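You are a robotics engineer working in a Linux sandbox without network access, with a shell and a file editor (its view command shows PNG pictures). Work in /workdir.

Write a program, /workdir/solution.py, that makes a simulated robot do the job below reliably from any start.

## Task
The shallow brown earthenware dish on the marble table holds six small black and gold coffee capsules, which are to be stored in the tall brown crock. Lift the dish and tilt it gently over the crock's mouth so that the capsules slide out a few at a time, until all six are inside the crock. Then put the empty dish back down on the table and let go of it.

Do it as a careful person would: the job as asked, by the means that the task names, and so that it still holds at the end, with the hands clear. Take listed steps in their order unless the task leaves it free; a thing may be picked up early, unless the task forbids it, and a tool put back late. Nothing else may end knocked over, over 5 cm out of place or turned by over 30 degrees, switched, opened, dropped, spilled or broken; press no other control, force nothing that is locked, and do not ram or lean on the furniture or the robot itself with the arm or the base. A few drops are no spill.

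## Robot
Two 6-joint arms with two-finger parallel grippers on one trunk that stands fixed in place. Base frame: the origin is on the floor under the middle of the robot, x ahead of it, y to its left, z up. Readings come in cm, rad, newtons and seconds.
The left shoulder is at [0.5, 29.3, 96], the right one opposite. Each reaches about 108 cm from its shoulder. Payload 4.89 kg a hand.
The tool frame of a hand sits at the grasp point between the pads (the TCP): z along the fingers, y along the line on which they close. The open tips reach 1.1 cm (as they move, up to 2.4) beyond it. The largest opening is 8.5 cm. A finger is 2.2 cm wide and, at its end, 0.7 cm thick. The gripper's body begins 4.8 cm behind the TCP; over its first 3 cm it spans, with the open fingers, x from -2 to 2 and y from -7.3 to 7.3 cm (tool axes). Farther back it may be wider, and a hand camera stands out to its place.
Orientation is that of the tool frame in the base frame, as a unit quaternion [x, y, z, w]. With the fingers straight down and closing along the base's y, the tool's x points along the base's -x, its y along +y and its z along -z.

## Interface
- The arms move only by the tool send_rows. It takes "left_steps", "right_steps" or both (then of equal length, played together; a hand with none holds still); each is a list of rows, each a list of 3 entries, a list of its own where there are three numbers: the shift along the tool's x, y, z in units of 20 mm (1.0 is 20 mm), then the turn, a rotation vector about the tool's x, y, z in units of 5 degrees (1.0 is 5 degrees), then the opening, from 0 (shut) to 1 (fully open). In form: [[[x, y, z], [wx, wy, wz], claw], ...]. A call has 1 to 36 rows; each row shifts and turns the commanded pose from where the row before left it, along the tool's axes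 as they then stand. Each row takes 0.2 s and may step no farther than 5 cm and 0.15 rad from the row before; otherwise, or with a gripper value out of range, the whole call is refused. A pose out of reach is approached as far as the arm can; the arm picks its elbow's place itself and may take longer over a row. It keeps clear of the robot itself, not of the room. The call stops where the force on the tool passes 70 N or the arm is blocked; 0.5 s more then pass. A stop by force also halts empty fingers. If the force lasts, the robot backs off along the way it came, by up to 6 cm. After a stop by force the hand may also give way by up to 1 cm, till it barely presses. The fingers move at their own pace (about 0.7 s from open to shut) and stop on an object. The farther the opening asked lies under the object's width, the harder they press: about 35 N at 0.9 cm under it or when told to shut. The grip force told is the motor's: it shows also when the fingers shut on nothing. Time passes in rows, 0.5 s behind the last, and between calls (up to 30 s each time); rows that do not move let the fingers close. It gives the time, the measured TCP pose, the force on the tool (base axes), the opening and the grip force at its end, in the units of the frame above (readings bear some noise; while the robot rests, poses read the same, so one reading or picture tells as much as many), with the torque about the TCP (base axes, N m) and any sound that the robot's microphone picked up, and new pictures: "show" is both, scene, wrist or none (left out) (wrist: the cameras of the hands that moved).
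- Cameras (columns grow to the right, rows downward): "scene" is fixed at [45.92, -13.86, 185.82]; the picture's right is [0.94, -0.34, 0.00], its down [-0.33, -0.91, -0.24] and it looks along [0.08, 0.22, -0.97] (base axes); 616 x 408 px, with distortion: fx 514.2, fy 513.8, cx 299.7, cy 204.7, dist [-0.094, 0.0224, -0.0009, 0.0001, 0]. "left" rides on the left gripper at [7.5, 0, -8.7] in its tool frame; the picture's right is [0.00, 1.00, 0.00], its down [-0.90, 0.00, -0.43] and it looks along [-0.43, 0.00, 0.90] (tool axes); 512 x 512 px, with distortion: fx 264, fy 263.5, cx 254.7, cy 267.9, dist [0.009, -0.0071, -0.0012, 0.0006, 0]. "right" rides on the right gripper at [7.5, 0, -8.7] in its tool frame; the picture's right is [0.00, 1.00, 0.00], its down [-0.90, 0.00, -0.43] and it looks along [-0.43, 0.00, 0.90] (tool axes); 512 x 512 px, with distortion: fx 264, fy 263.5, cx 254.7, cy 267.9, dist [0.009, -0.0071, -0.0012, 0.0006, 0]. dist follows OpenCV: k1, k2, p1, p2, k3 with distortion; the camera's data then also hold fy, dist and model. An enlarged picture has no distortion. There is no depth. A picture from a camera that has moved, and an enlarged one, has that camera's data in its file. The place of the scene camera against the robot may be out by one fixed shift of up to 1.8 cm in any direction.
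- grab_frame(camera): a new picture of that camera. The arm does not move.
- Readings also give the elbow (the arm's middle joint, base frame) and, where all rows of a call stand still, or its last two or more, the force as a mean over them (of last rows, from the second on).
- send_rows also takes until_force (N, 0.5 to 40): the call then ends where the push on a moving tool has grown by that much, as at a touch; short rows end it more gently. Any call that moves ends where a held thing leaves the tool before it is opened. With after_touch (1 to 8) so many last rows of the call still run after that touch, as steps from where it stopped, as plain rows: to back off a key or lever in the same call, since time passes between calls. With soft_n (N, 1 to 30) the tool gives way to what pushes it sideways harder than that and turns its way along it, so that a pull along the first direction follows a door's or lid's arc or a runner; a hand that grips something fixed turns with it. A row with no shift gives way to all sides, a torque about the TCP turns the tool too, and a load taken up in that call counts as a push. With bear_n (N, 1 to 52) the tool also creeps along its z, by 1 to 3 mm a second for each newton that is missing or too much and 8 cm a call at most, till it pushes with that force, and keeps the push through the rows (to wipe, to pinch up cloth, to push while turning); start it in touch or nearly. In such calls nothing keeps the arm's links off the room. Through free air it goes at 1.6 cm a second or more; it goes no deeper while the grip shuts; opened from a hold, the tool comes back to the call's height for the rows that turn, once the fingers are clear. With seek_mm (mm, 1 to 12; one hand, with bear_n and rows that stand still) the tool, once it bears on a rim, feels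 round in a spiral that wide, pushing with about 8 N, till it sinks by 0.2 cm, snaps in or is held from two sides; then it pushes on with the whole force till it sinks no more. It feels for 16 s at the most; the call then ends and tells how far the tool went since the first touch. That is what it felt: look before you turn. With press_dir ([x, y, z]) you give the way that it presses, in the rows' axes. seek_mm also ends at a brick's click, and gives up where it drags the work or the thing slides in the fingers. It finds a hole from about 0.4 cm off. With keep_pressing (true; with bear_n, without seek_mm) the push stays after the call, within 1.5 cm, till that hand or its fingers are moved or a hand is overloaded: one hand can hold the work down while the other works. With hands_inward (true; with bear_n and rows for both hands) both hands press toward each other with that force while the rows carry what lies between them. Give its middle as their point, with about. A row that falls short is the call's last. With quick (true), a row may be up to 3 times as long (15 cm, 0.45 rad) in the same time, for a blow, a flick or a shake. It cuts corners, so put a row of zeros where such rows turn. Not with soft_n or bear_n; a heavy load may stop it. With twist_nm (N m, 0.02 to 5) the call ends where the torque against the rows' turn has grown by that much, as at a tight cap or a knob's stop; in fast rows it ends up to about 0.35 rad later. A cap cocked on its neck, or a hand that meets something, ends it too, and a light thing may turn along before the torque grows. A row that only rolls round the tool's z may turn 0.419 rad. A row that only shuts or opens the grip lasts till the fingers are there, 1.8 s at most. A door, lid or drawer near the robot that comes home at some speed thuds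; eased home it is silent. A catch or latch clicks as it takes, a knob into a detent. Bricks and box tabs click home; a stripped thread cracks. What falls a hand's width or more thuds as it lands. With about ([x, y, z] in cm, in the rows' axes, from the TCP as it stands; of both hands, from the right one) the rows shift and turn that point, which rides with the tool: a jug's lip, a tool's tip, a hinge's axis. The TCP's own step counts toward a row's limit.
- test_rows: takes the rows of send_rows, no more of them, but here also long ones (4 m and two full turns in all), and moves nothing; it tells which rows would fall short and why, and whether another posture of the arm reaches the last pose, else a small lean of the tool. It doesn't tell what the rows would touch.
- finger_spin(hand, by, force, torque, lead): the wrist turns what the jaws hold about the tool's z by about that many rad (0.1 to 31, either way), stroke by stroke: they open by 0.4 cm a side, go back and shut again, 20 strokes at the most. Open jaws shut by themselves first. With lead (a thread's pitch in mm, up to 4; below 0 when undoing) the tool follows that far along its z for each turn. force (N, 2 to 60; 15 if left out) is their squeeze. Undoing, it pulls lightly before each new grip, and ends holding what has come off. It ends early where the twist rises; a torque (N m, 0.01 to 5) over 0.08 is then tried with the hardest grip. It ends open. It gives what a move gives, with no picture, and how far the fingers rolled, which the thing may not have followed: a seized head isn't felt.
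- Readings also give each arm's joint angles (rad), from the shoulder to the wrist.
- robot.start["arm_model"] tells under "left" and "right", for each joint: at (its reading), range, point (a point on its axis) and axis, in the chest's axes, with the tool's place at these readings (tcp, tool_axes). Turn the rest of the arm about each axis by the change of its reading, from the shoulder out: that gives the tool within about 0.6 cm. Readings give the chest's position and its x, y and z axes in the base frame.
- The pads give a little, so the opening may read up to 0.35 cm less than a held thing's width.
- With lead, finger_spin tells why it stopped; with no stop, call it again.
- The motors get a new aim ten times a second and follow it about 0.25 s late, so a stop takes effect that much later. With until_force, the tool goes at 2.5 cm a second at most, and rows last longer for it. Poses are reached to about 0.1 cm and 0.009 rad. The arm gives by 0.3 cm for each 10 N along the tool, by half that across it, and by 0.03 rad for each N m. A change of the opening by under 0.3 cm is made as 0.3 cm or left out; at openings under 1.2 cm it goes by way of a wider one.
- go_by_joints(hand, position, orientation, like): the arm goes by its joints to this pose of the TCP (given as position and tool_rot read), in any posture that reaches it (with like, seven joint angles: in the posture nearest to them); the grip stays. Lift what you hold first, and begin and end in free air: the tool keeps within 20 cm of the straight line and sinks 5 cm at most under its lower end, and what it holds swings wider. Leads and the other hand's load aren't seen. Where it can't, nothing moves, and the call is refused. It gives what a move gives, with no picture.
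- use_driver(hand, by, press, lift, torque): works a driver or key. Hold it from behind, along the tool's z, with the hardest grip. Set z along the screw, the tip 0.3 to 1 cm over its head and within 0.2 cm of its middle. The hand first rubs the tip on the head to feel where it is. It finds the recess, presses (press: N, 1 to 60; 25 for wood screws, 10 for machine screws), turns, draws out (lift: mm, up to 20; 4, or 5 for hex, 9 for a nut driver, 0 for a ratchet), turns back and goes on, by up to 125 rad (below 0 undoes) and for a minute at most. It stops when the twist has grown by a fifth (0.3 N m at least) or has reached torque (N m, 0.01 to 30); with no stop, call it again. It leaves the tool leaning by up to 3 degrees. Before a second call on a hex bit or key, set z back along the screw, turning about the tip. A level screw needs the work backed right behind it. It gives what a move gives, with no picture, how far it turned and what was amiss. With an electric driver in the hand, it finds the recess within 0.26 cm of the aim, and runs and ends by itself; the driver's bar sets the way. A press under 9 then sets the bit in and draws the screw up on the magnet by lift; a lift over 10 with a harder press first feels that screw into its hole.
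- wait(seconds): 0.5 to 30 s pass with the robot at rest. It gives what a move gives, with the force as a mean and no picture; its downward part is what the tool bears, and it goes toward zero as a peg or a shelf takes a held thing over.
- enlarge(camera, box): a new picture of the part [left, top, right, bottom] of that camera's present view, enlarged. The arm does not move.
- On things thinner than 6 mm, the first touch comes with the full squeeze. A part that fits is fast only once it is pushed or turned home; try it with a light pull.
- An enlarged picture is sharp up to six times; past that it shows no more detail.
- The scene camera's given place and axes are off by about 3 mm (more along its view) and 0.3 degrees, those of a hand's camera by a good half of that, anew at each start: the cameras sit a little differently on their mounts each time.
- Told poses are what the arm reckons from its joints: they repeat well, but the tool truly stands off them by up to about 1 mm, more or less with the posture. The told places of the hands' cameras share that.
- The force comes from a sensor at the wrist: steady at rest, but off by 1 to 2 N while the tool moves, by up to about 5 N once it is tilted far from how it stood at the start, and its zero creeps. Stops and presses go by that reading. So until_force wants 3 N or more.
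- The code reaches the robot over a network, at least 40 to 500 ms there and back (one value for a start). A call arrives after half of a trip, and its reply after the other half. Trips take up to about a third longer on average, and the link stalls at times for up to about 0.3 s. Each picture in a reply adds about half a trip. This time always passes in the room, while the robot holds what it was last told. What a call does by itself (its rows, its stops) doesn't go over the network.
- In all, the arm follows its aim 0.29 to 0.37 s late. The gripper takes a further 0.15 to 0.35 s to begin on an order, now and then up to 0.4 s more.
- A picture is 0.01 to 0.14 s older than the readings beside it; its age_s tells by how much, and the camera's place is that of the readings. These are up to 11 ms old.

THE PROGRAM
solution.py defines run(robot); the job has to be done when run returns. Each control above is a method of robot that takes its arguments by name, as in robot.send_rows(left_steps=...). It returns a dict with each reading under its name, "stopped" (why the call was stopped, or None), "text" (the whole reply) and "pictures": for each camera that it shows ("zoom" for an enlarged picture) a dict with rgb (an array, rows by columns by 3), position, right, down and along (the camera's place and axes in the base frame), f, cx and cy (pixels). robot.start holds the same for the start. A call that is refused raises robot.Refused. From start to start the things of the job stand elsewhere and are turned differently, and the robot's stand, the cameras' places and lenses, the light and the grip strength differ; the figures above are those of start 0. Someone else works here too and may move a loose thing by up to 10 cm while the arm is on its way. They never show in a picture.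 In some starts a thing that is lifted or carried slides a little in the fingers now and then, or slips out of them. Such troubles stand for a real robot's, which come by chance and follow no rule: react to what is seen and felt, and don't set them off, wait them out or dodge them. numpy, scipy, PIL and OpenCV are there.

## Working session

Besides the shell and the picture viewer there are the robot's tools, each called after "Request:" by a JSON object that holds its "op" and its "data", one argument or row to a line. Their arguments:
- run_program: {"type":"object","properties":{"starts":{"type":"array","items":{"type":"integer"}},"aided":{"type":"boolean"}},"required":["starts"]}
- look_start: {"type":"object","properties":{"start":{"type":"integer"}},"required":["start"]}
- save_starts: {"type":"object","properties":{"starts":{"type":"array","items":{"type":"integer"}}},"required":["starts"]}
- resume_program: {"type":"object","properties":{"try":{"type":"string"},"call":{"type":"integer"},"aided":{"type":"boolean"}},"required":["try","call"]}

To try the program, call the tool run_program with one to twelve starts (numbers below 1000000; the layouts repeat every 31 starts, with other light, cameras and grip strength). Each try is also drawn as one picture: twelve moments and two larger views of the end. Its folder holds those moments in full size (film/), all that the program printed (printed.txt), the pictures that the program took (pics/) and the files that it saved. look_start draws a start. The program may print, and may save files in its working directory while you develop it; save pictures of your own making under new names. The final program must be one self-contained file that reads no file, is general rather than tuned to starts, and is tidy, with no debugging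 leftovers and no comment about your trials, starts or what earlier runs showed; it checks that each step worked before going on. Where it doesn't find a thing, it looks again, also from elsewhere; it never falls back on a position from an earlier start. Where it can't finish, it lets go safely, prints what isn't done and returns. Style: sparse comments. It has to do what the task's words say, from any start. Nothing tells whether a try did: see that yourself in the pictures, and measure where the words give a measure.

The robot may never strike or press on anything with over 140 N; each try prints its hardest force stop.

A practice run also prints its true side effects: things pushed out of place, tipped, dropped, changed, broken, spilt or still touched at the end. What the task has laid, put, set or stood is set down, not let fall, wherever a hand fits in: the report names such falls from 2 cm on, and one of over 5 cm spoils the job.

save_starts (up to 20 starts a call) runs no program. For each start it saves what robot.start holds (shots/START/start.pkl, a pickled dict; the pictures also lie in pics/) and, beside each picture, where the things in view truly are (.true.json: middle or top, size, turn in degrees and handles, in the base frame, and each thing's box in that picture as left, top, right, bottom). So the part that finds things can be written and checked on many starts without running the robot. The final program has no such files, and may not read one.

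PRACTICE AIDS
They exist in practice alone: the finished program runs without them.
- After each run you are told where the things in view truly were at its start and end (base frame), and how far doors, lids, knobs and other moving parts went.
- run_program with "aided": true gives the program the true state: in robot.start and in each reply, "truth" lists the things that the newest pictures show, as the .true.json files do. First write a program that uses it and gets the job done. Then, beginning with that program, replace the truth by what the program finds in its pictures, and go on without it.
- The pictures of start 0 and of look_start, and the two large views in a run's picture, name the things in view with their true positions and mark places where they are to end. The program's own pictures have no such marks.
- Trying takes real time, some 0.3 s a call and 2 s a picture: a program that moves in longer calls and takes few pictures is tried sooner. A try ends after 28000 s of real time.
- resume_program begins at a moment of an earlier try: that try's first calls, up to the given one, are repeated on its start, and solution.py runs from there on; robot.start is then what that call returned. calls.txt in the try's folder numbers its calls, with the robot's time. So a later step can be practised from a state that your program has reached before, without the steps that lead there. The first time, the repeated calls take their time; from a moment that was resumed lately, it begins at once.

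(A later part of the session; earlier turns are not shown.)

View /workdir/dev/m0.png

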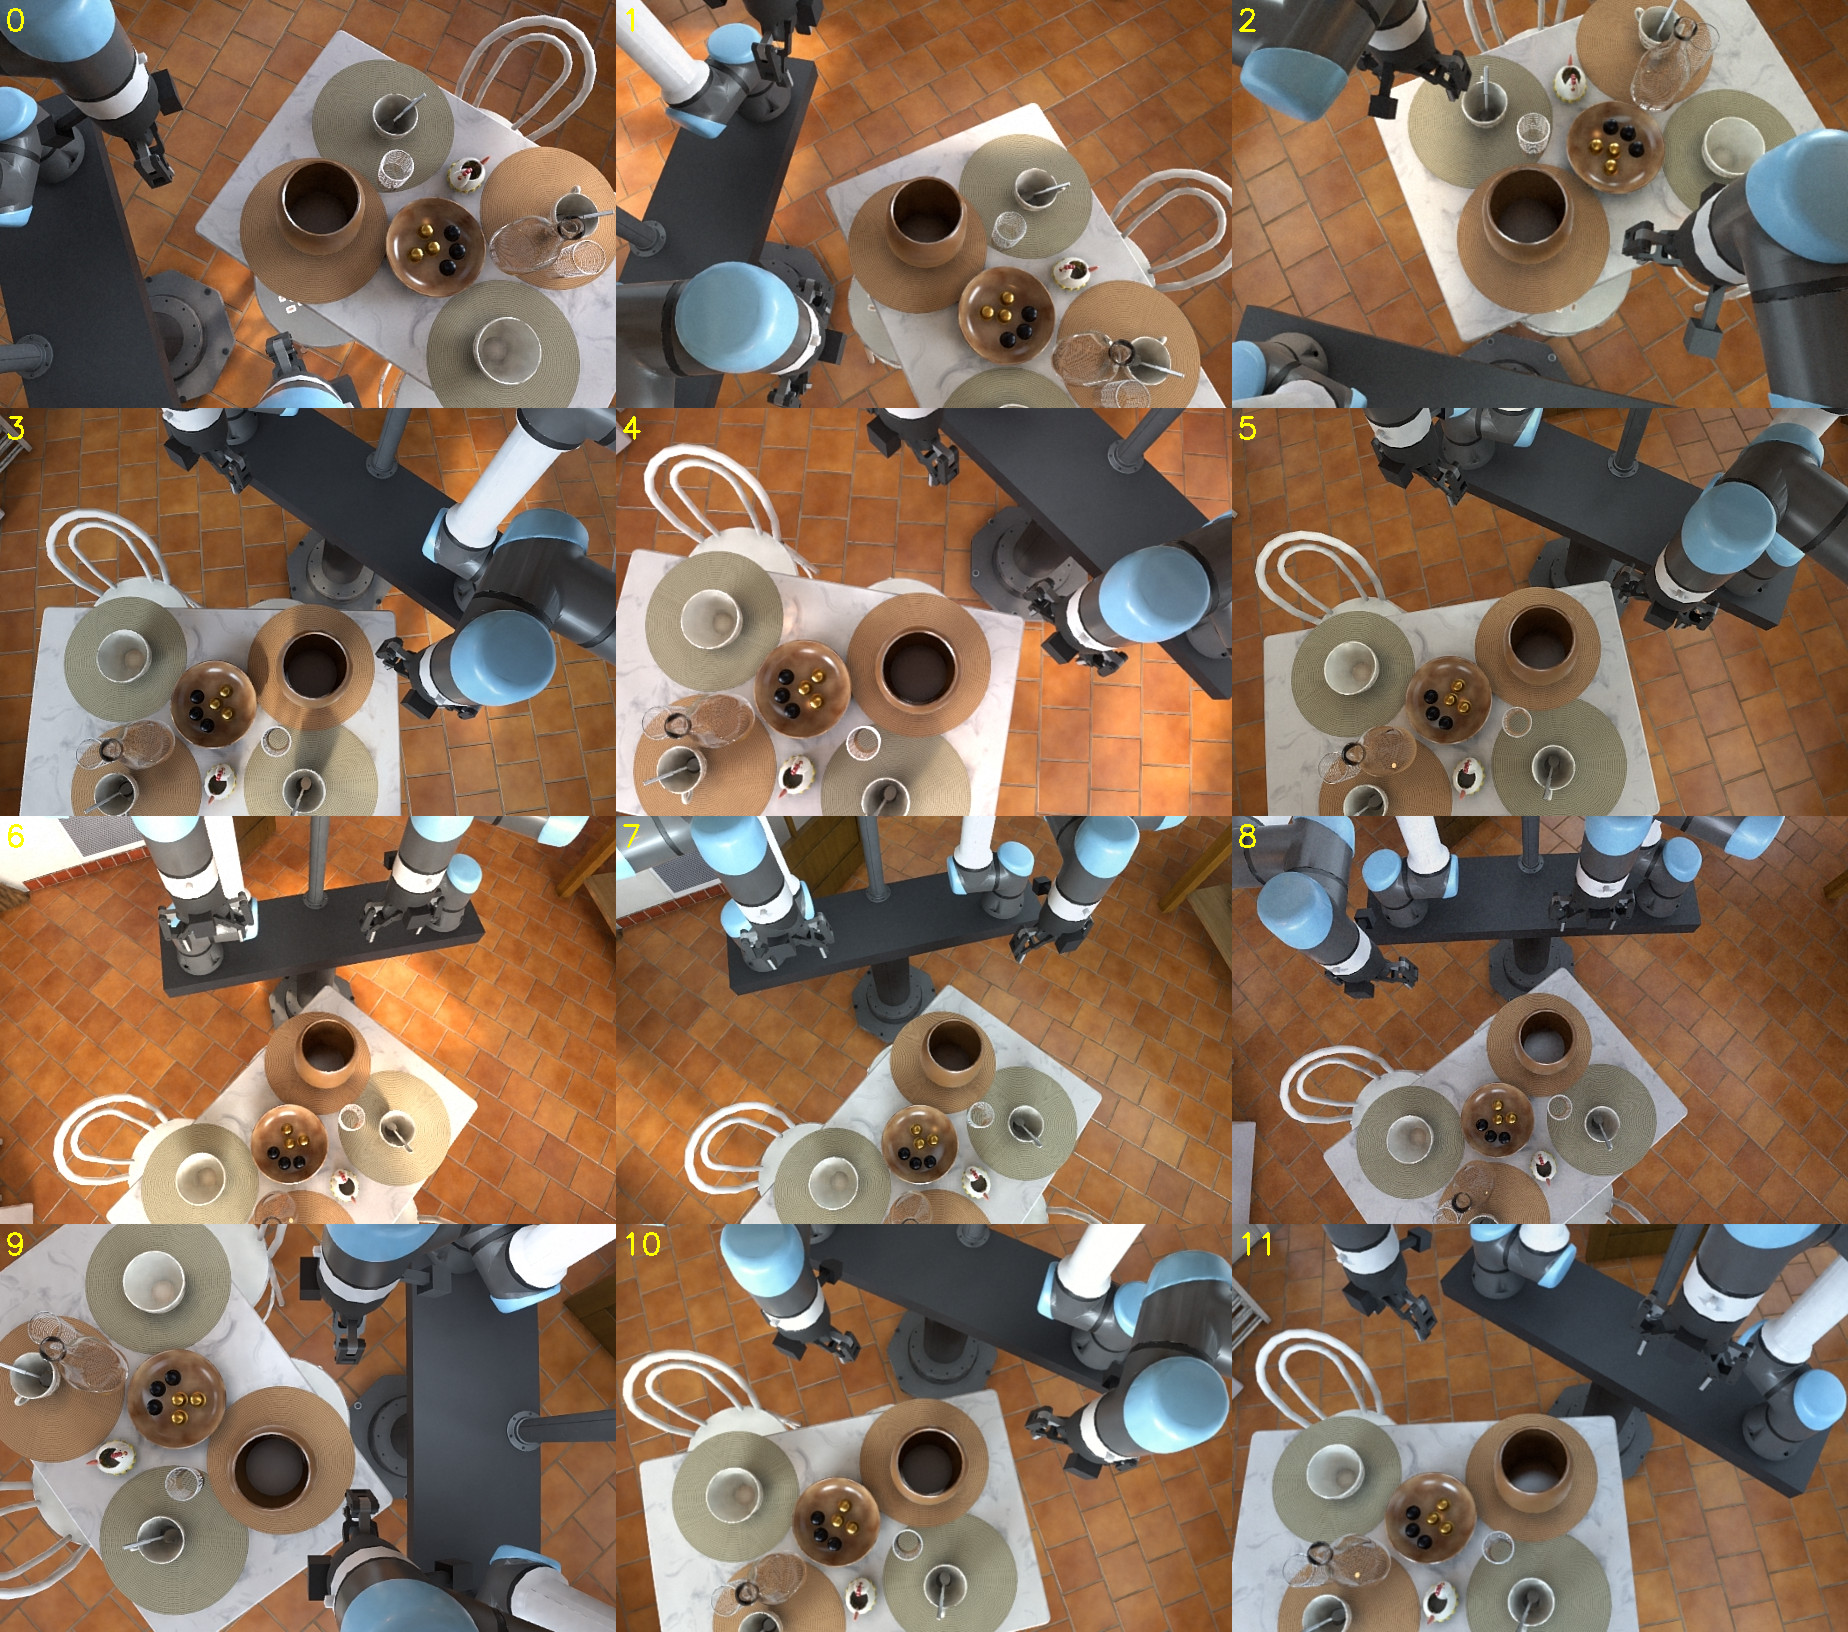

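View /workdir/dev/m12.png

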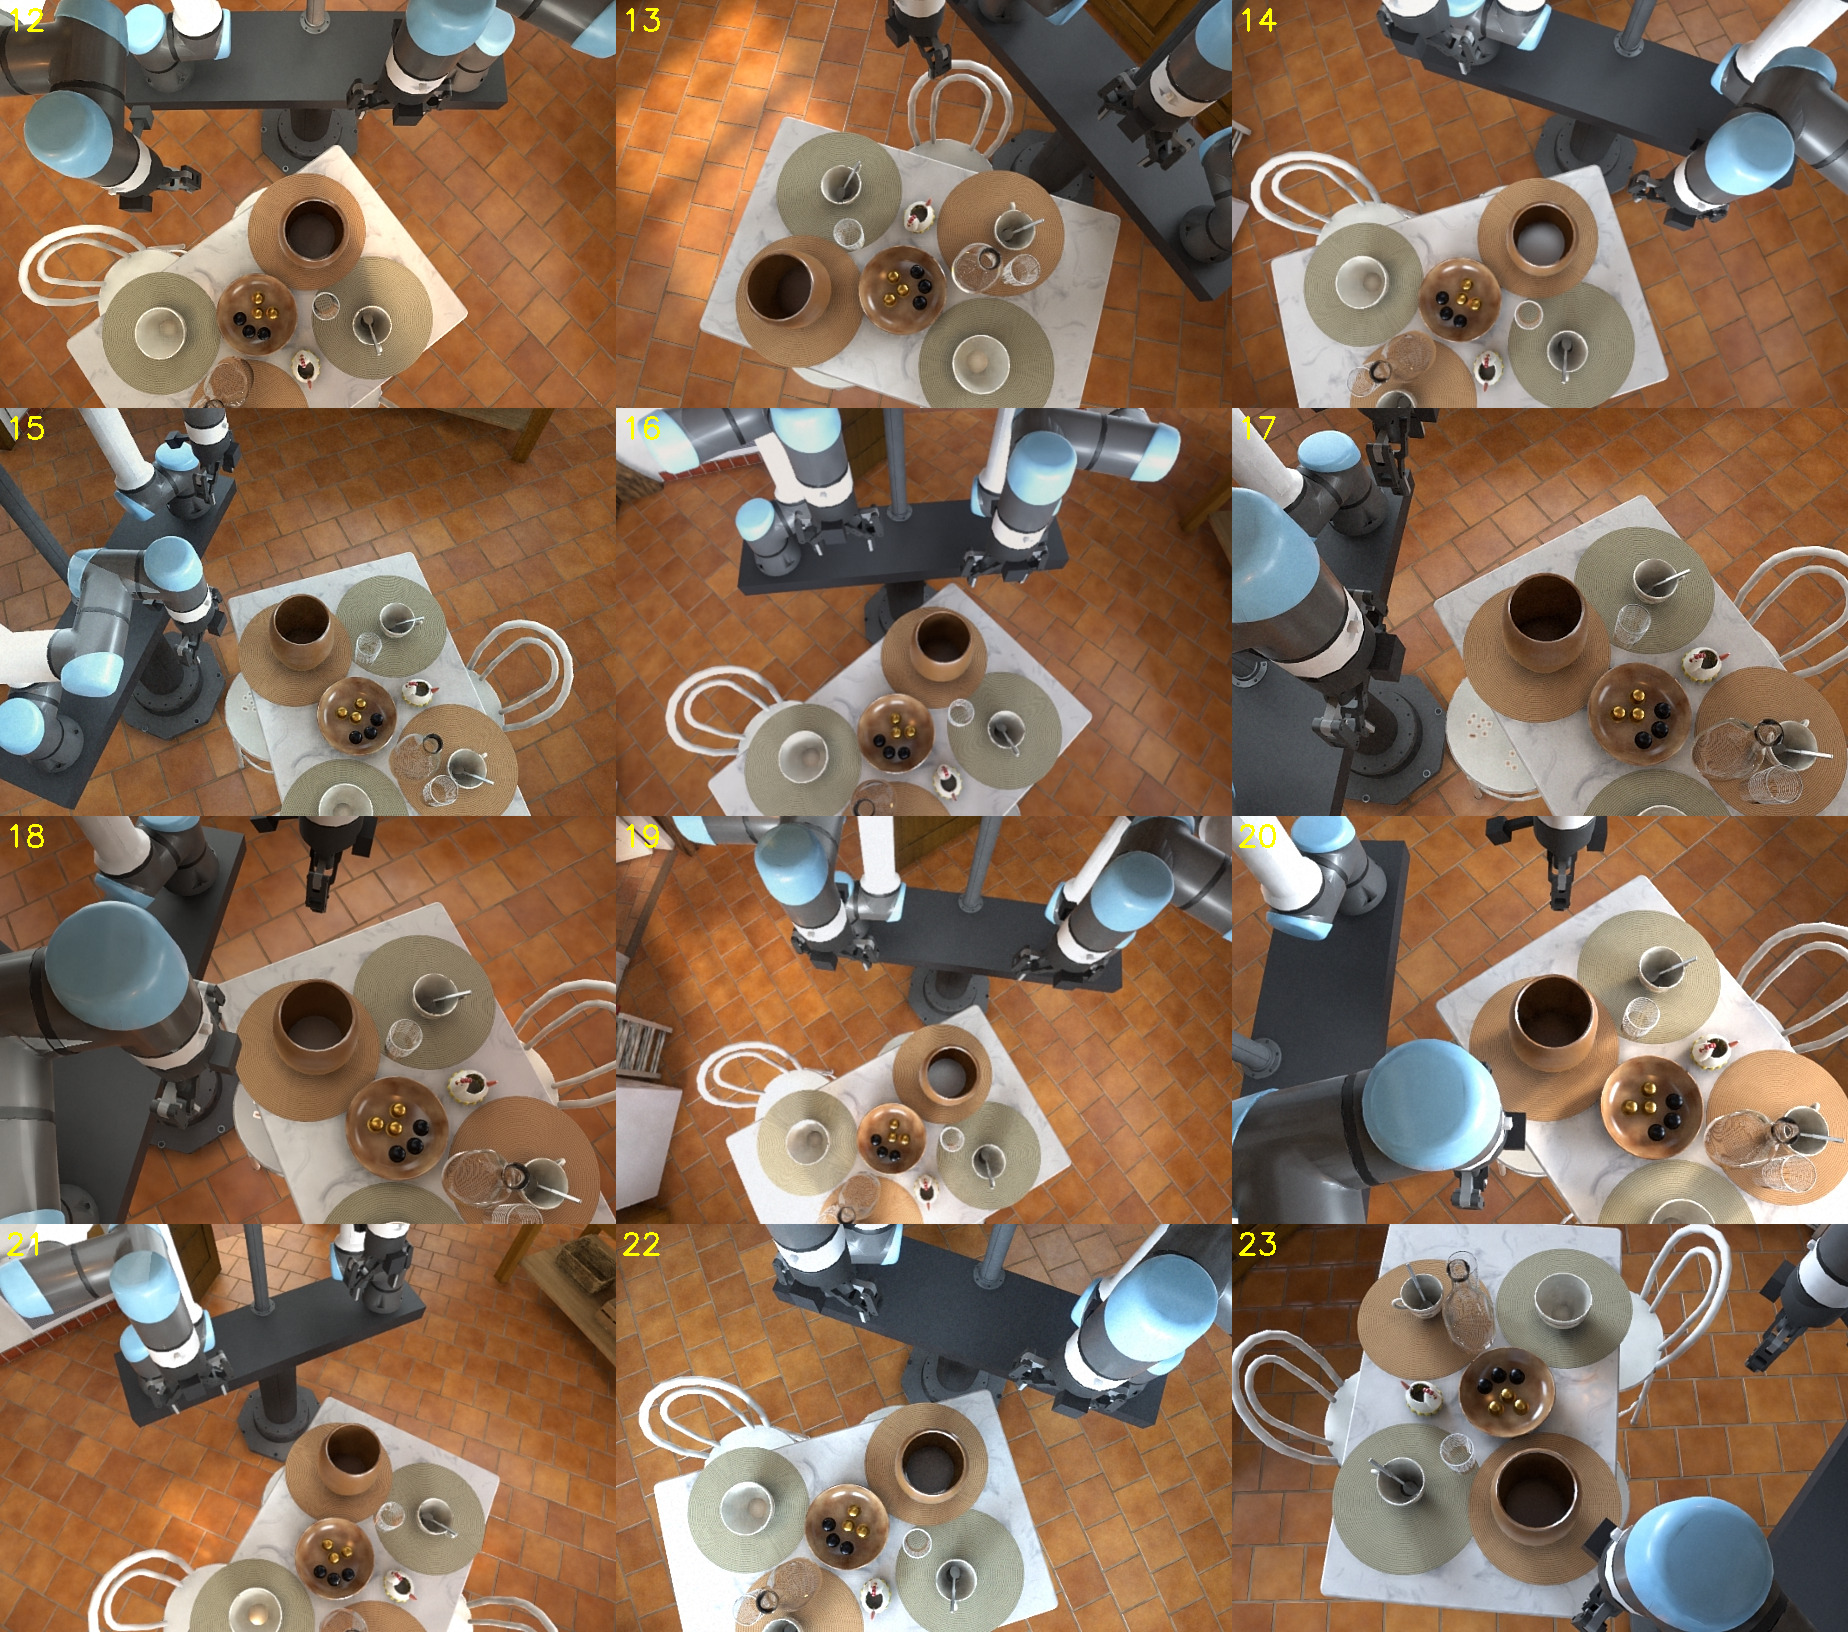

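View /workdir/dev/m24.png

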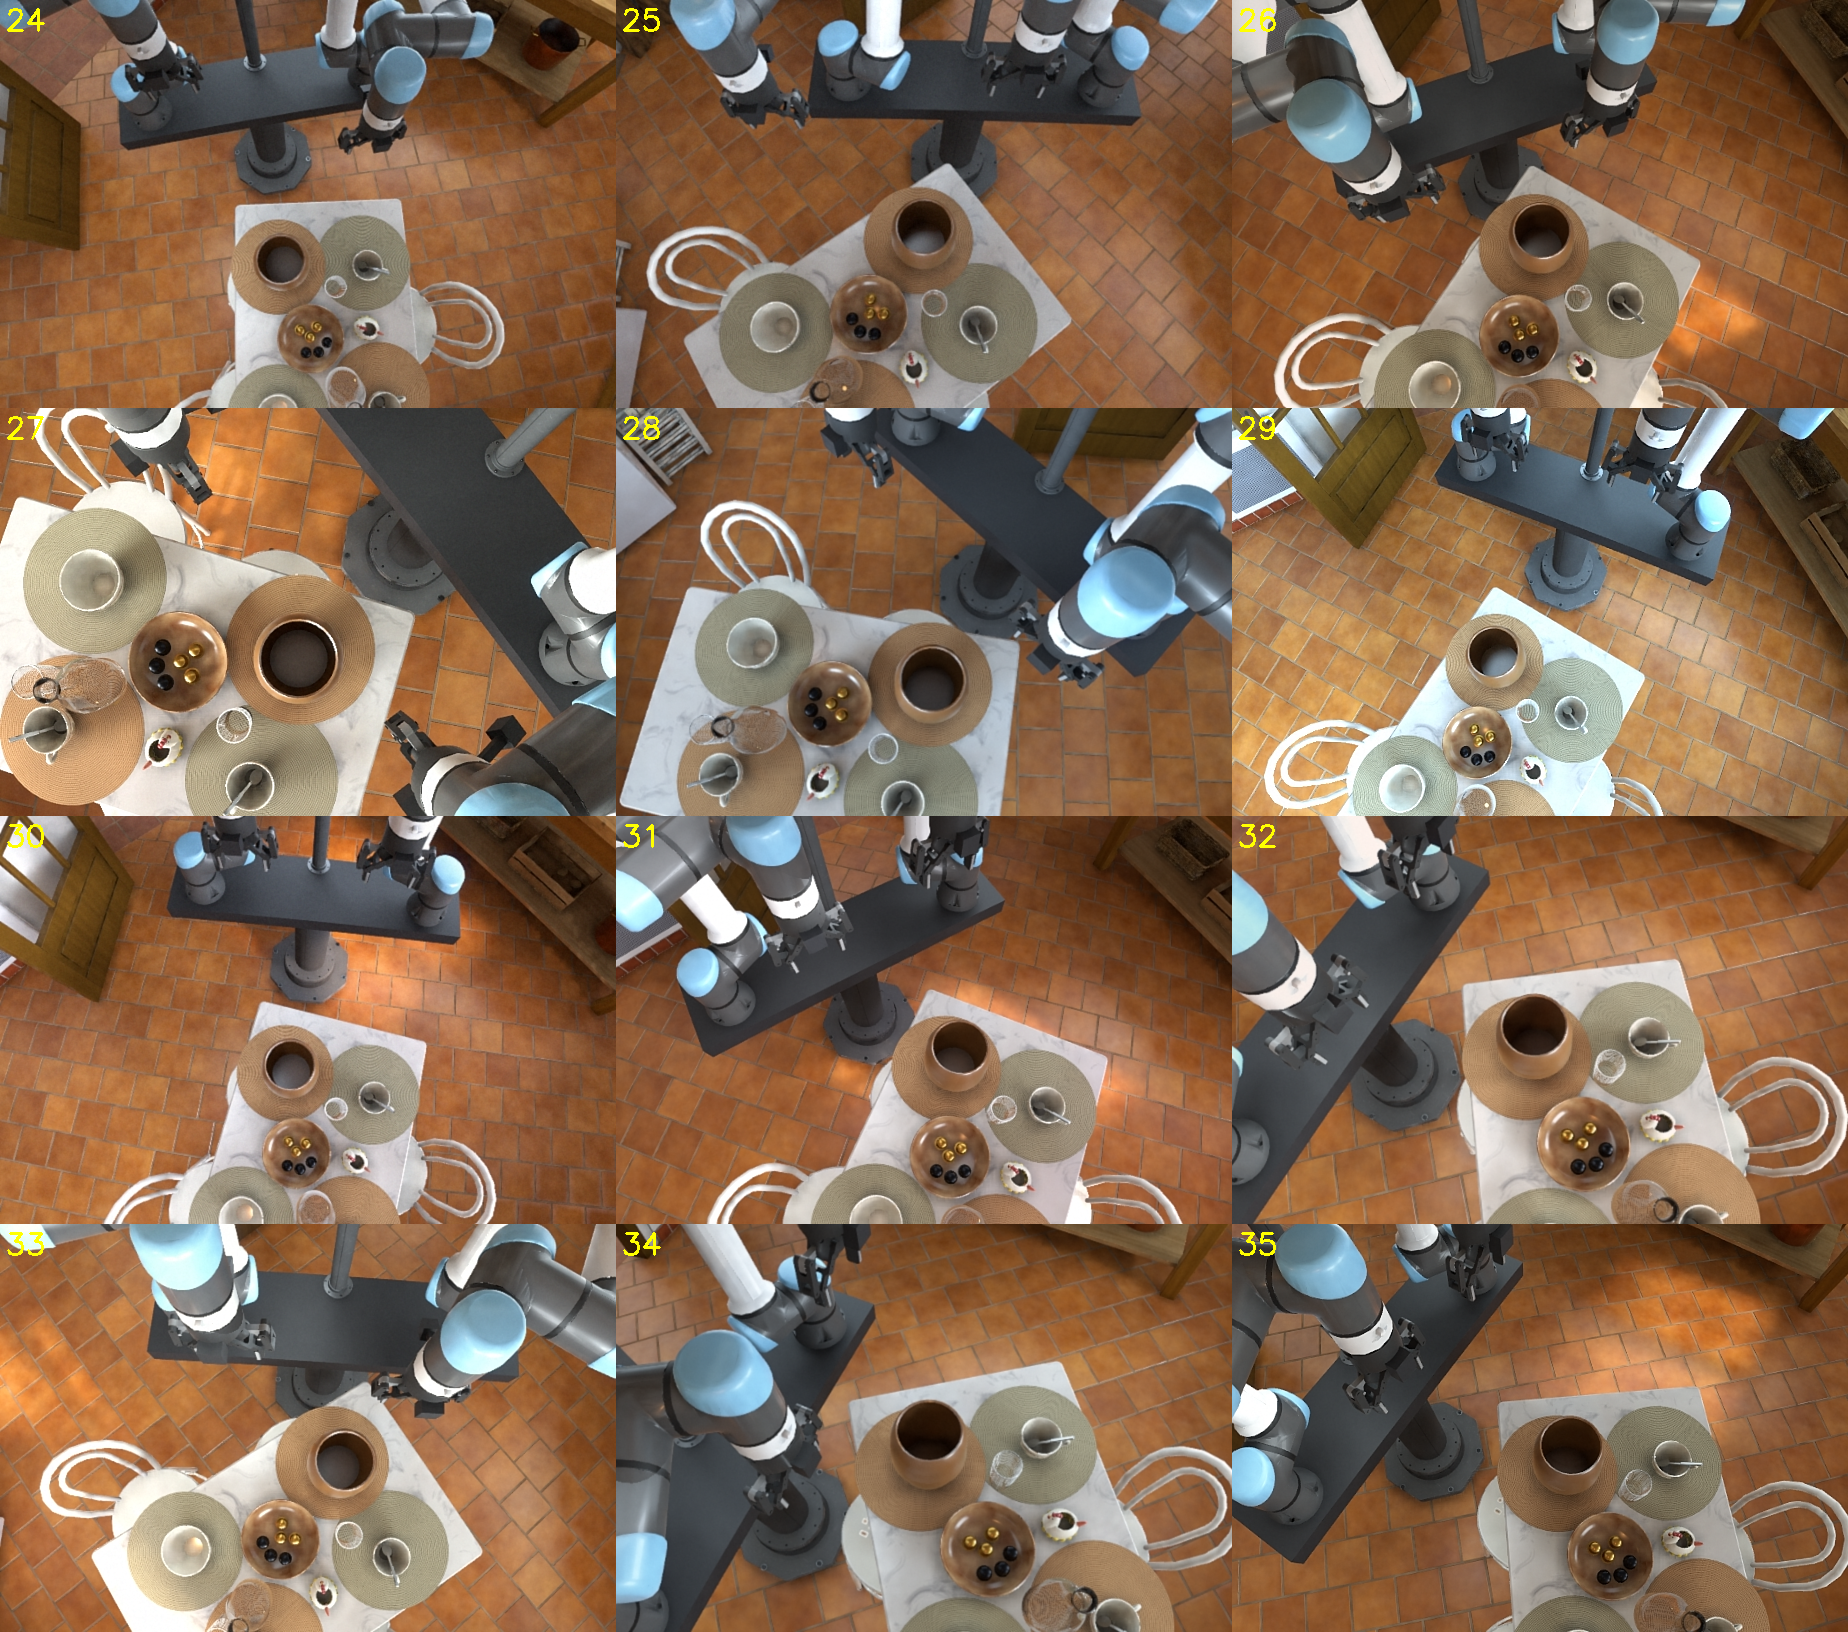

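```bash
cd /workdir; cat > dev/base.py <<'E'
import numpy as np, cv2, pickle
from scipy.spatial.transform import Rotation as Rot

def unit(v):
    v=np.asarray(v,float); return v/np.linalg.norm(v)
def frame(z,x):
    z=unit(z); x=np.asarray(x,float); x=unit(x-z*(x@z)); return np.column_stack([x,np.cross(z,x),z])
class Arm:
    def __init__(s,robot,side):
        s.robot,s.side=robot,side; s.take(robot.start); s.claw=1.0
    def take(s,r):
        s.r=r; s.p=np.array(r[s.side+'_position'],float); s.R=Rot.from_quat(r[s.side+'_tool_rot']).as_matrix()
    def rows(s,poses,claw):
        p,R=s.p,s.R; out=[]
        for q,Q in poses:
            out.append([(R.T@(q-p)/2).tolist(),(np.degrees(Rot.from_matrix(R.T@Q).as_rotvec())/5).tolist(),float(claw)]); p,R=q,Q
        return out
    def line(s,q,Q,step=3.0,turn=0.1):
        w=Rot.from_matrix(s.R.T@Q).as_rotvec(); q=np.asarray(q,float)
        n=max(1,int(np.ceil(max(np.linalg.norm(q-s.p)/step,np.linalg.norm(w)/turn))))
        return [(s.p+(q-s.p)*k/n,s.R@Rot.from_rotvec(w*k/n).as_matrix()) for k in range(1,n+1)]
    def play(s,poses,claw=None,**kw):
        if claw is not None: s.claw=claw
        for i in range(0,len(poses),36):
            r=s.robot.send_rows(**{s.side+'_steps':s.rows(poses[i:i+36],s.claw)},**kw)
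            s.take(r)
            if r['stopped']: print('STOPPED',r['stopped']); break
        return r
    def go(s,q,Q=None,claw=None,step=3.0,turn=0.1,**kw):
        Q=s.R if Q is None else Q
        r=s.play(s.line(q,Q,step,turn),claw,**kw)
        print(s.side,'err',np.round(s.p-q,2),np.round(np.degrees(Rot.from_matrix(s.R.T@Q).magnitude()),2),'F',r[s.side+'_wrist_force'],'T',r[s.side+'_torque'],'w',r[s.side+'_grip_width'],r[s.side+'_gripper_force'],'j',r[s.side+'_joint angles'])
        return r
CAM_P=np.array([7.5,0,-8.7]); CAM_R=np.column_stack([[0,1,0],[-0.9026,0,-0.4304],[-0.4304,0,0.9026]])
def look_pose(eye,target,down):
    z=unit(np.array(target,float)-eye); d=np.asarray(down,float); d=unit(d-z*(d@z))
    C=np.column_stack([np.cross(d,z),d,z]); R=C@CAM_R.T
    u,_,v=np.linalg.svd(R); R=u@v
    return np.array(eye)-R@CAM_P,R
def thing(r,name):
    return [t for t in r['truth'] if t['name']==name]
E
cat dev/base.py > solution.py; cat >> solution.py <<'E'
def run(robot):
    print(type(robot.start['truth']), str(robot.start['truth'])[:600])
    D=np.array([78.1,-6.8,76.9]); C=np.array([57.0,7.9,84.3])
    a=Arm(robot,'right'); pics=[]
    def shot(box=None):
        r=robot.grab_frame(camera='right'); pics.append(r['pictures']['right'])
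        if box:
            z=robot.enlarge(camera='right',box=box); pics.append(z['pictures']['zoom']); print({k:(v.shape if k=='rgb' else v) for k,v in z['pictures']['zoom'].items()})
    p,R=look_pose(D+[-12,0,42],D,[1,0,0]); r=a.go(p,R); print(r['text']); shot([156,168,356,368])
    p,R=look_pose(C+[-5,-5,48],C+[0,0,10],[1,0,0]); a.go(p,R); shot([156,168,356,368])
    # low side view, camera below the fingers
    p,R=look_pose(D+[-25,-25,22],D,[0,0,1]); a.go(p+[0,0,15],R); a.go(p,R); shot([156,168,356,368])
    p,R=look_pose(D+[-28,-28,8],D,[0,0,1]); a.go(p,R); shot([176,188,336,348])
    p,R=look_pose(D+[-28,-28,1],D,[0,0,1]); a.go(p,R); shot([176,188,336,348])
    z=robot.enlarge(camera='scene',box=[260,130,530,310]); pics.append(z['pictures']['zoom'])
    print(z['text'])
    pickle.dump(pics,open('pics.pkl','wb'))
E
```

```text
(no output)
```

Request:
{"op": "run_program", "data": {
  "starts": [0],
  "aided": true
}}

```text
start 0: the program ran to its end; ended at 17 s after 17 calls; force stops 0; side effects: none; picture: runs/003_start0/film.png
truly, at the start (base frame, cm): earthenware dish middle [78.1, -6.8, 76.9], turned 180.0 degrees; salting crock middle [57.0, 7.9, 84.3], turned 180.0 degrees; coffee capsule middle [83.1, -9.3, 76.5], turned 101.0 degrees; coffee capsule middle [79.7, -11.8, 76.5], turned 129.0 degrees; coffee capsule middle [83.7, -5.2, 76.5], turned 177.0 degrees; coffee capsule middle [74.1, -6.8, 76.5], turned 180.0 degrees; coffee capsule middle [78.1, -2.8, 76.5], turned 180.0 degrees; coffee capsule middle [78.1, -6.8, 76.5], turned 180.0 degrees
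truly, at the end (base frame, cm): earthenware dish middle [78.1, -6.8, 76.9], turned 180.0 degrees; salting crock middle [57.0, 7.9, 84.3], turned 180.0 degrees; coffee capsule middle [83.1, -9.3, 76.5], turned 101.0 degrees; coffee capsule middle [79.7, -11.8, 76.5], turned 129.0 degrees; coffee capsule middle [83.7, -5.2, 76.5], turned 177.0 degrees; coffee capsule middle [74.1, -6.8, 76.5], turned 180.0 degrees; coffee capsule middle [78.1, -2.8, 76.5], turned 180.0 degrees; coffee capsule middle [78.1, -6.8, 76.5], turned 180.0 degrees; coffee bowl middle [82.6, -31.5, 78.3], turned 180.0 degrees; woven place mat middle [83.9, -34.0, 74.1], turned 172.0 degrees; red trivet middle [78.1, -6.8, 74.3], turned 180.0 degrees; woven place mat middle [55.6, 6.5, 74.2], turned -131.0 degrees; marble table middle [83.3, -5.0, 37.0], turned 126.0 degrees; water carafe middle [95.3, -13.5, 87.6], turned 180.0 degrees; ribbed glass middle [75.3, 11.0, 80.0], turned 180.0 degrees
_position: [72.08, -6.8, 109.04]
right_tool_rot: [0.0, 0.996, -0.001, -0.084]
right_wrist_force: [-0.2, 0.2, 0.0]
right_torque: [-0.05, -0.01, -0.01]
right_grip_width: 8.51
right_gripper_force: 0.1
right_joint angles: [0.295, 0.75, 0.0, 0.63, 1.218, 1.524, 0.29]
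right_elbow: [33.5, -32.91, 127.12]
right joints allow a turn about the tool's z of: [2.618, -3.316]
chest position: [0.01, -0.01, 95.99]
chest axes: [[1.0, 0.0001, 0.0001], [-0.0001, 1.0, 0.0], [-0.0001, 0.0, 1.0]]
{'position': array([ 66.1 ,  -6.79, 118.88]), 'right': array([5.e-04, 1.e+00, 3.e-04]), 'down': array([ 9.620e-01, -5.000e-04,  2.732e-01]), 'along': array([ 2.732e-01,  1.000e-04, -9.620e-01]), 'f': 675.5, 'cx': 252.8, 'cy': 255.3, 'age_s': 0.048, 'rgb': (512, 512, 3)}
right err [-0.06  0.03  0.03] 0.4 F [0.3, -0.4, -0.3] T [0.05, 0.07, -0.01] w 8.51 0.1 j [0.457, 0.667, 0.0, 0.44, 0.874, 1.326, 0.405]
{'position': array([ 51.91,   2.91, 132.3 ]), 'right': array([-0.0043,  0.9916,  0.1292]), 'down': array([ 0.9915, -0.0127,  0.1295]), 'along': array([ 0.1301,  0.1288, -0.9831]), 'f': 675.5, 'cx': 252.8, 'cy': 255.3, 'age_s': 0.054, 'rgb': (512, 512, 3)}
right err [-0.13 -0.03 -0.13] 0.57 F [1.1, -0.4, -1.2] T [0.08, 0.08, 0.13] w 8.51 0.1 j [-0.108, -0.056, 0.0, 1.918, 2.239, 1.129, -0.805]
right err [ 0.04  0.06 -0.06] 0.29 F [0.6, -0.6, -0.6] T [0.09, 0.06, 0.13] w 8.51 0.0 j [-0.103, 0.14, 0.0, 2.155, 2.681, 1.136, -0.801]
{'position': array([ 53.09, -31.78,  98.78]), 'right': array([-0.7061,  0.7081,  0.003 ]), 'down': array([0.374 , 0.3694, 0.8507]), 'along': array([ 0.6012,  0.6018, -0.5257]), 'f': 675.5, 'cx': 252.8, 'cy': 255.3, 'age_s': 0.038, 'rgb': (512, 512, 3)}
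right err [ 0.01 -0.02  0.07] 0.82 F [1.4, 0.1, -1.8] T [0.09, 0.0, 0.17] w 8.51 0.0 j [-0.309, 0.483, 0.0, 2.456, 3.489, 0.792, -0.864]
{'position': array([ 50.02, -34.89,  84.98]), 'right': array([-0.7038,  0.7104, -0.0038]), 'down': array([0.1438, 0.1478, 0.9785]), 'along': array([ 0.6957,  0.6881, -0.2061]), 'f': 844.2, 'cx': 251.8, 'cy': 255.3, 'age_s': 0.031, 'rgb': (512, 512, 3)}
right err [ 0.06  0.   -0.03] 0.2 F [1.5, -0.6, -2.0] T [0.2, -0.07, 0.28] w 8.51 0.2 j [-0.379, 0.848, 0.0, 2.433, 3.946, 0.607, -0.806]
{'position': array([ 50.14, -34.87,  77.7 ]), 'right': array([-0.7076,  0.7066,  0.0049]), 'down': array([0.0162, 0.0093, 0.9998]), 'along': array([ 0.7065,  0.7076, -0.018 ]), 'f': 844.2, 'cx': 251.8, 'cy': 255.3, 'age_s': 0.033, 'rgb': (512, 512, 3)}
2.23 times; it has an f, cx and cy of its own
```

```bash
cd /workdir; ls runs/003_start0 runs/003_start0/pics; cat runs/003_start0/printed.txt | head -30; cat > dev/mont.py <<'E'
import sys,cv2,numpy as np
out,cols,size=sys.argv[1],int(sys.argv[2]),int(sys.argv[3]); ims=[]
for f in sys.argv[4:]:
    im=cv2.imread(f); h,w=im.shape[:2]; k=size/max(h,w); im=cv2.resize(im,(int(round(w*k)),int(round(h*k))),interpolation=cv2.INTER_AREA if k<1 else cv2.INTER_CUBIC)
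    cv2.putText(im,f.split('/')[-1][:-4],(4,16),0,0.5,(0,255,255),1); ims.append(im)
H=max(i.shape[0] for i in ims); W=max(i.shape[1] for i in ims)
rows=(len(ims)+cols-1)//cols; m=np.zeros((rows*H,cols*W,3),np.uint8)
for k,im in enumerate(ims): m[k//cols*H:k//cols*H+im.shape[0],k%cols*W:k%cols*W+im.shape[1]]=im
cv2.imwrite(out,m)
E
python3 dev/mont.py dev/a.png 4 480 $(ls runs/003_start0/pics/*.png | grep -v 000_)
```

```text
runs/003_start0:
calls.txt
film
film.png
pics
pics.pkl
printed.txt
solution.py

runs/003_start0/pics:
000_left.json
000_left.png
000_right.json
000_right.png
000_scene.json
000_scene.png
002_right.json
002_right.png
003_zoom.json
003_zoom.png
006_right.json
006_right.png
007_zoom.json
007_zoom.png
011_right.json
011_right.png
012_zoom.json
012_zoom.png
014_right.json
014_right.png
015_zoom.json
015_zoom.png
017_right.json
017_right.png
018_zoom.json
018_zoom.png
019_zoom.json
019_zoom.png
<class 'list'> [{'name': 'earthenware dish', 'centre': [78.1, -6.8, 76.9], 'size': [21.6, 21.6, 4.4], 'yaw': 180.0, 'tilt': 0, 'foot_top_z': [74.7, 79.1]}, {'name': 'salting crock', 'centre': [57.0, 7.9, 84.3], 'size': [18.0, 17.1, 20.0], 'yaw': 180.0, 'tilt': 0, 'foot_top_z': [74.2, 94.4]}, {'name': 'coffee capsule', 'centre': [83.1, -9.3, 76.5], 'size': [3.7, 3.5, 2.7], 'yaw': 101.0, 'tilt': 0, 'foot_top_z': [75.2, 77.9]}, {'name': 'coffee capsule', 'centre': [79.7, -11.8, 76.5], 'size': [3.7, 3.5, 2.7], 'yaw': 129.0, 'tilt': 0, 'foot_top_z': [75.2, 77.9]}, {'name': 'coffee capsule', 'centre': [83.7, -5.2,
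right err [ 0.03  0.   -0.04] 0.15 F [-0.2, 0.2, 0.0] T [-0.05, -0.01, -0.01] w 8.51 0.1 j [0.295, 0.75, 0.0, 0.63, 1.218, 1.524, 0.29]
time: 3.6
left_position: [36.06, 14.38, 127.09]
left_tool_rot: [0.0, 1.0, 0.0, 0.0]
left_wrist_force: [0.3, 0.2, 0.2]
left_torque: [-0.03, 0.05, -0.01]
left_grip_width: 8.51
left_gripper_force: 0.0
left_joint angles: [0.408, -0.195, 0.0, 1.412, 1.218, 1.571, 0.408]
left_elbow: [-1.8, 44.6, 137.72]
right_position: [72.08, -6.8, 109.04]
right_tool_rot: [0.0, 0.996, -0.001, -0.084]
right_wrist_force: [-0.2, 0.2, 0.0]
right_torque: [-0.05, -0.01, -0.01]
right_grip_width: 8.51
right_gripper_force: 0.1
right_joint angles: [0.295, 0.75, 0.0, 0.63, 1.218, 1.524, 0.29]
right_elbow: [33.5, -32.91, 127.12]
right joints allow a turn about the tool's z of: [2.618, -3.316]
chest position: [0.01, -0.01, 95.99]
chest axes: [[1.0, 0.0001, 0.0001], [-0.0001, 1.0, 0.0], [-0.0001, 0.0, 1.0]]
{'position': array([ 66.1 ,  -6.79, 118.88]), 'right': array([5.e-04, 1.e+00, 3.e-04]), 'down': array([ 9.620e-01, -5.000e-04,  2.732e-01]), 'along': array([ 2.732e-01,  1.000e-04, -9.620e-01]), 'f': 675.5, 'cx': 252.8, 'cy': 255.3, 'age_s': 0.048, 'rgb': (512, 512, 3)}
right err [-0.06  0.03  0.03] 0.4 F [0.3, -0.4, -0.3] T [0.05, 0.07, -0.01] w 8.51 0.1 j [0.457, 0.667, 0.0, 0.44, 0.874, 1.326, 0.405]
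{'position': array([ 51.91,   2.91, 132.3 ]), 'right': array([-0.0043,  0.9916,  0.1292]), 'down': array([ 0.9915, -0.0127,  0.1295]), 'along': array([ 0.1301,  0.1288, -0.9831]), 'f': 675.5, 'cx': 252.8, 'cy': 255.3, 'age_s': 0.054, 'rgb': (512, 512, 3)}
right err [-0.13 -0.03 -0.13] 0.57 F [1.1, -0.4, -1.2] T [0.08, 0.08, 0.13] w 8.51 0.1 j [-0.108, -0.056, 0.0, 1.918, 2.239, 1.129, -0.805]
right err [ 0.04  0.06 -0.06] 0.29 F [0.6, -0.6, -0.6] T [0.09, 0.06, 0.13] w 8.51 0.0 j [-0.103, 0.14, 0.0, 2.155, 2.681, 1.136, -0.801]
{'position': array([ 53.09, -31.78,  98.78]), 'right': array([-0.7061,  0.7081,  0.003 ]), 'down': array([0.374 , 0.3694, 0.8507]), 'along': array([ 0.6012,  0.6018, -0.5257]), 'f': 675.5, 'cx': 252.8, 'cy': 255.3, 'age_s': 0.038, 'rgb': (512, 512, 3)}
right err [ 0.01 -0.02  0.07] 0.82 F [1.4, 0.1, -1.8] T [0.09, 0.0, 0.17] w 8.51 0.0 j [-0.309, 0.483, 0.0, 2.456, 3.489, 0.792, -0.864]
{'position': array([ 50.02, -34.89,  84.98]), 'right': array([-0.7038,  0.7104, -0.0038]), 'down': array([0.1438, 0.1478, 0.9785]), 'along': array([ 0.6957,  0.6881, -0.2061]), 'f': 844.2, 'cx': 251.8, 'cy': 255.3, 'age_s': 0.031, 'rgb': (512, 512, 3)}
```

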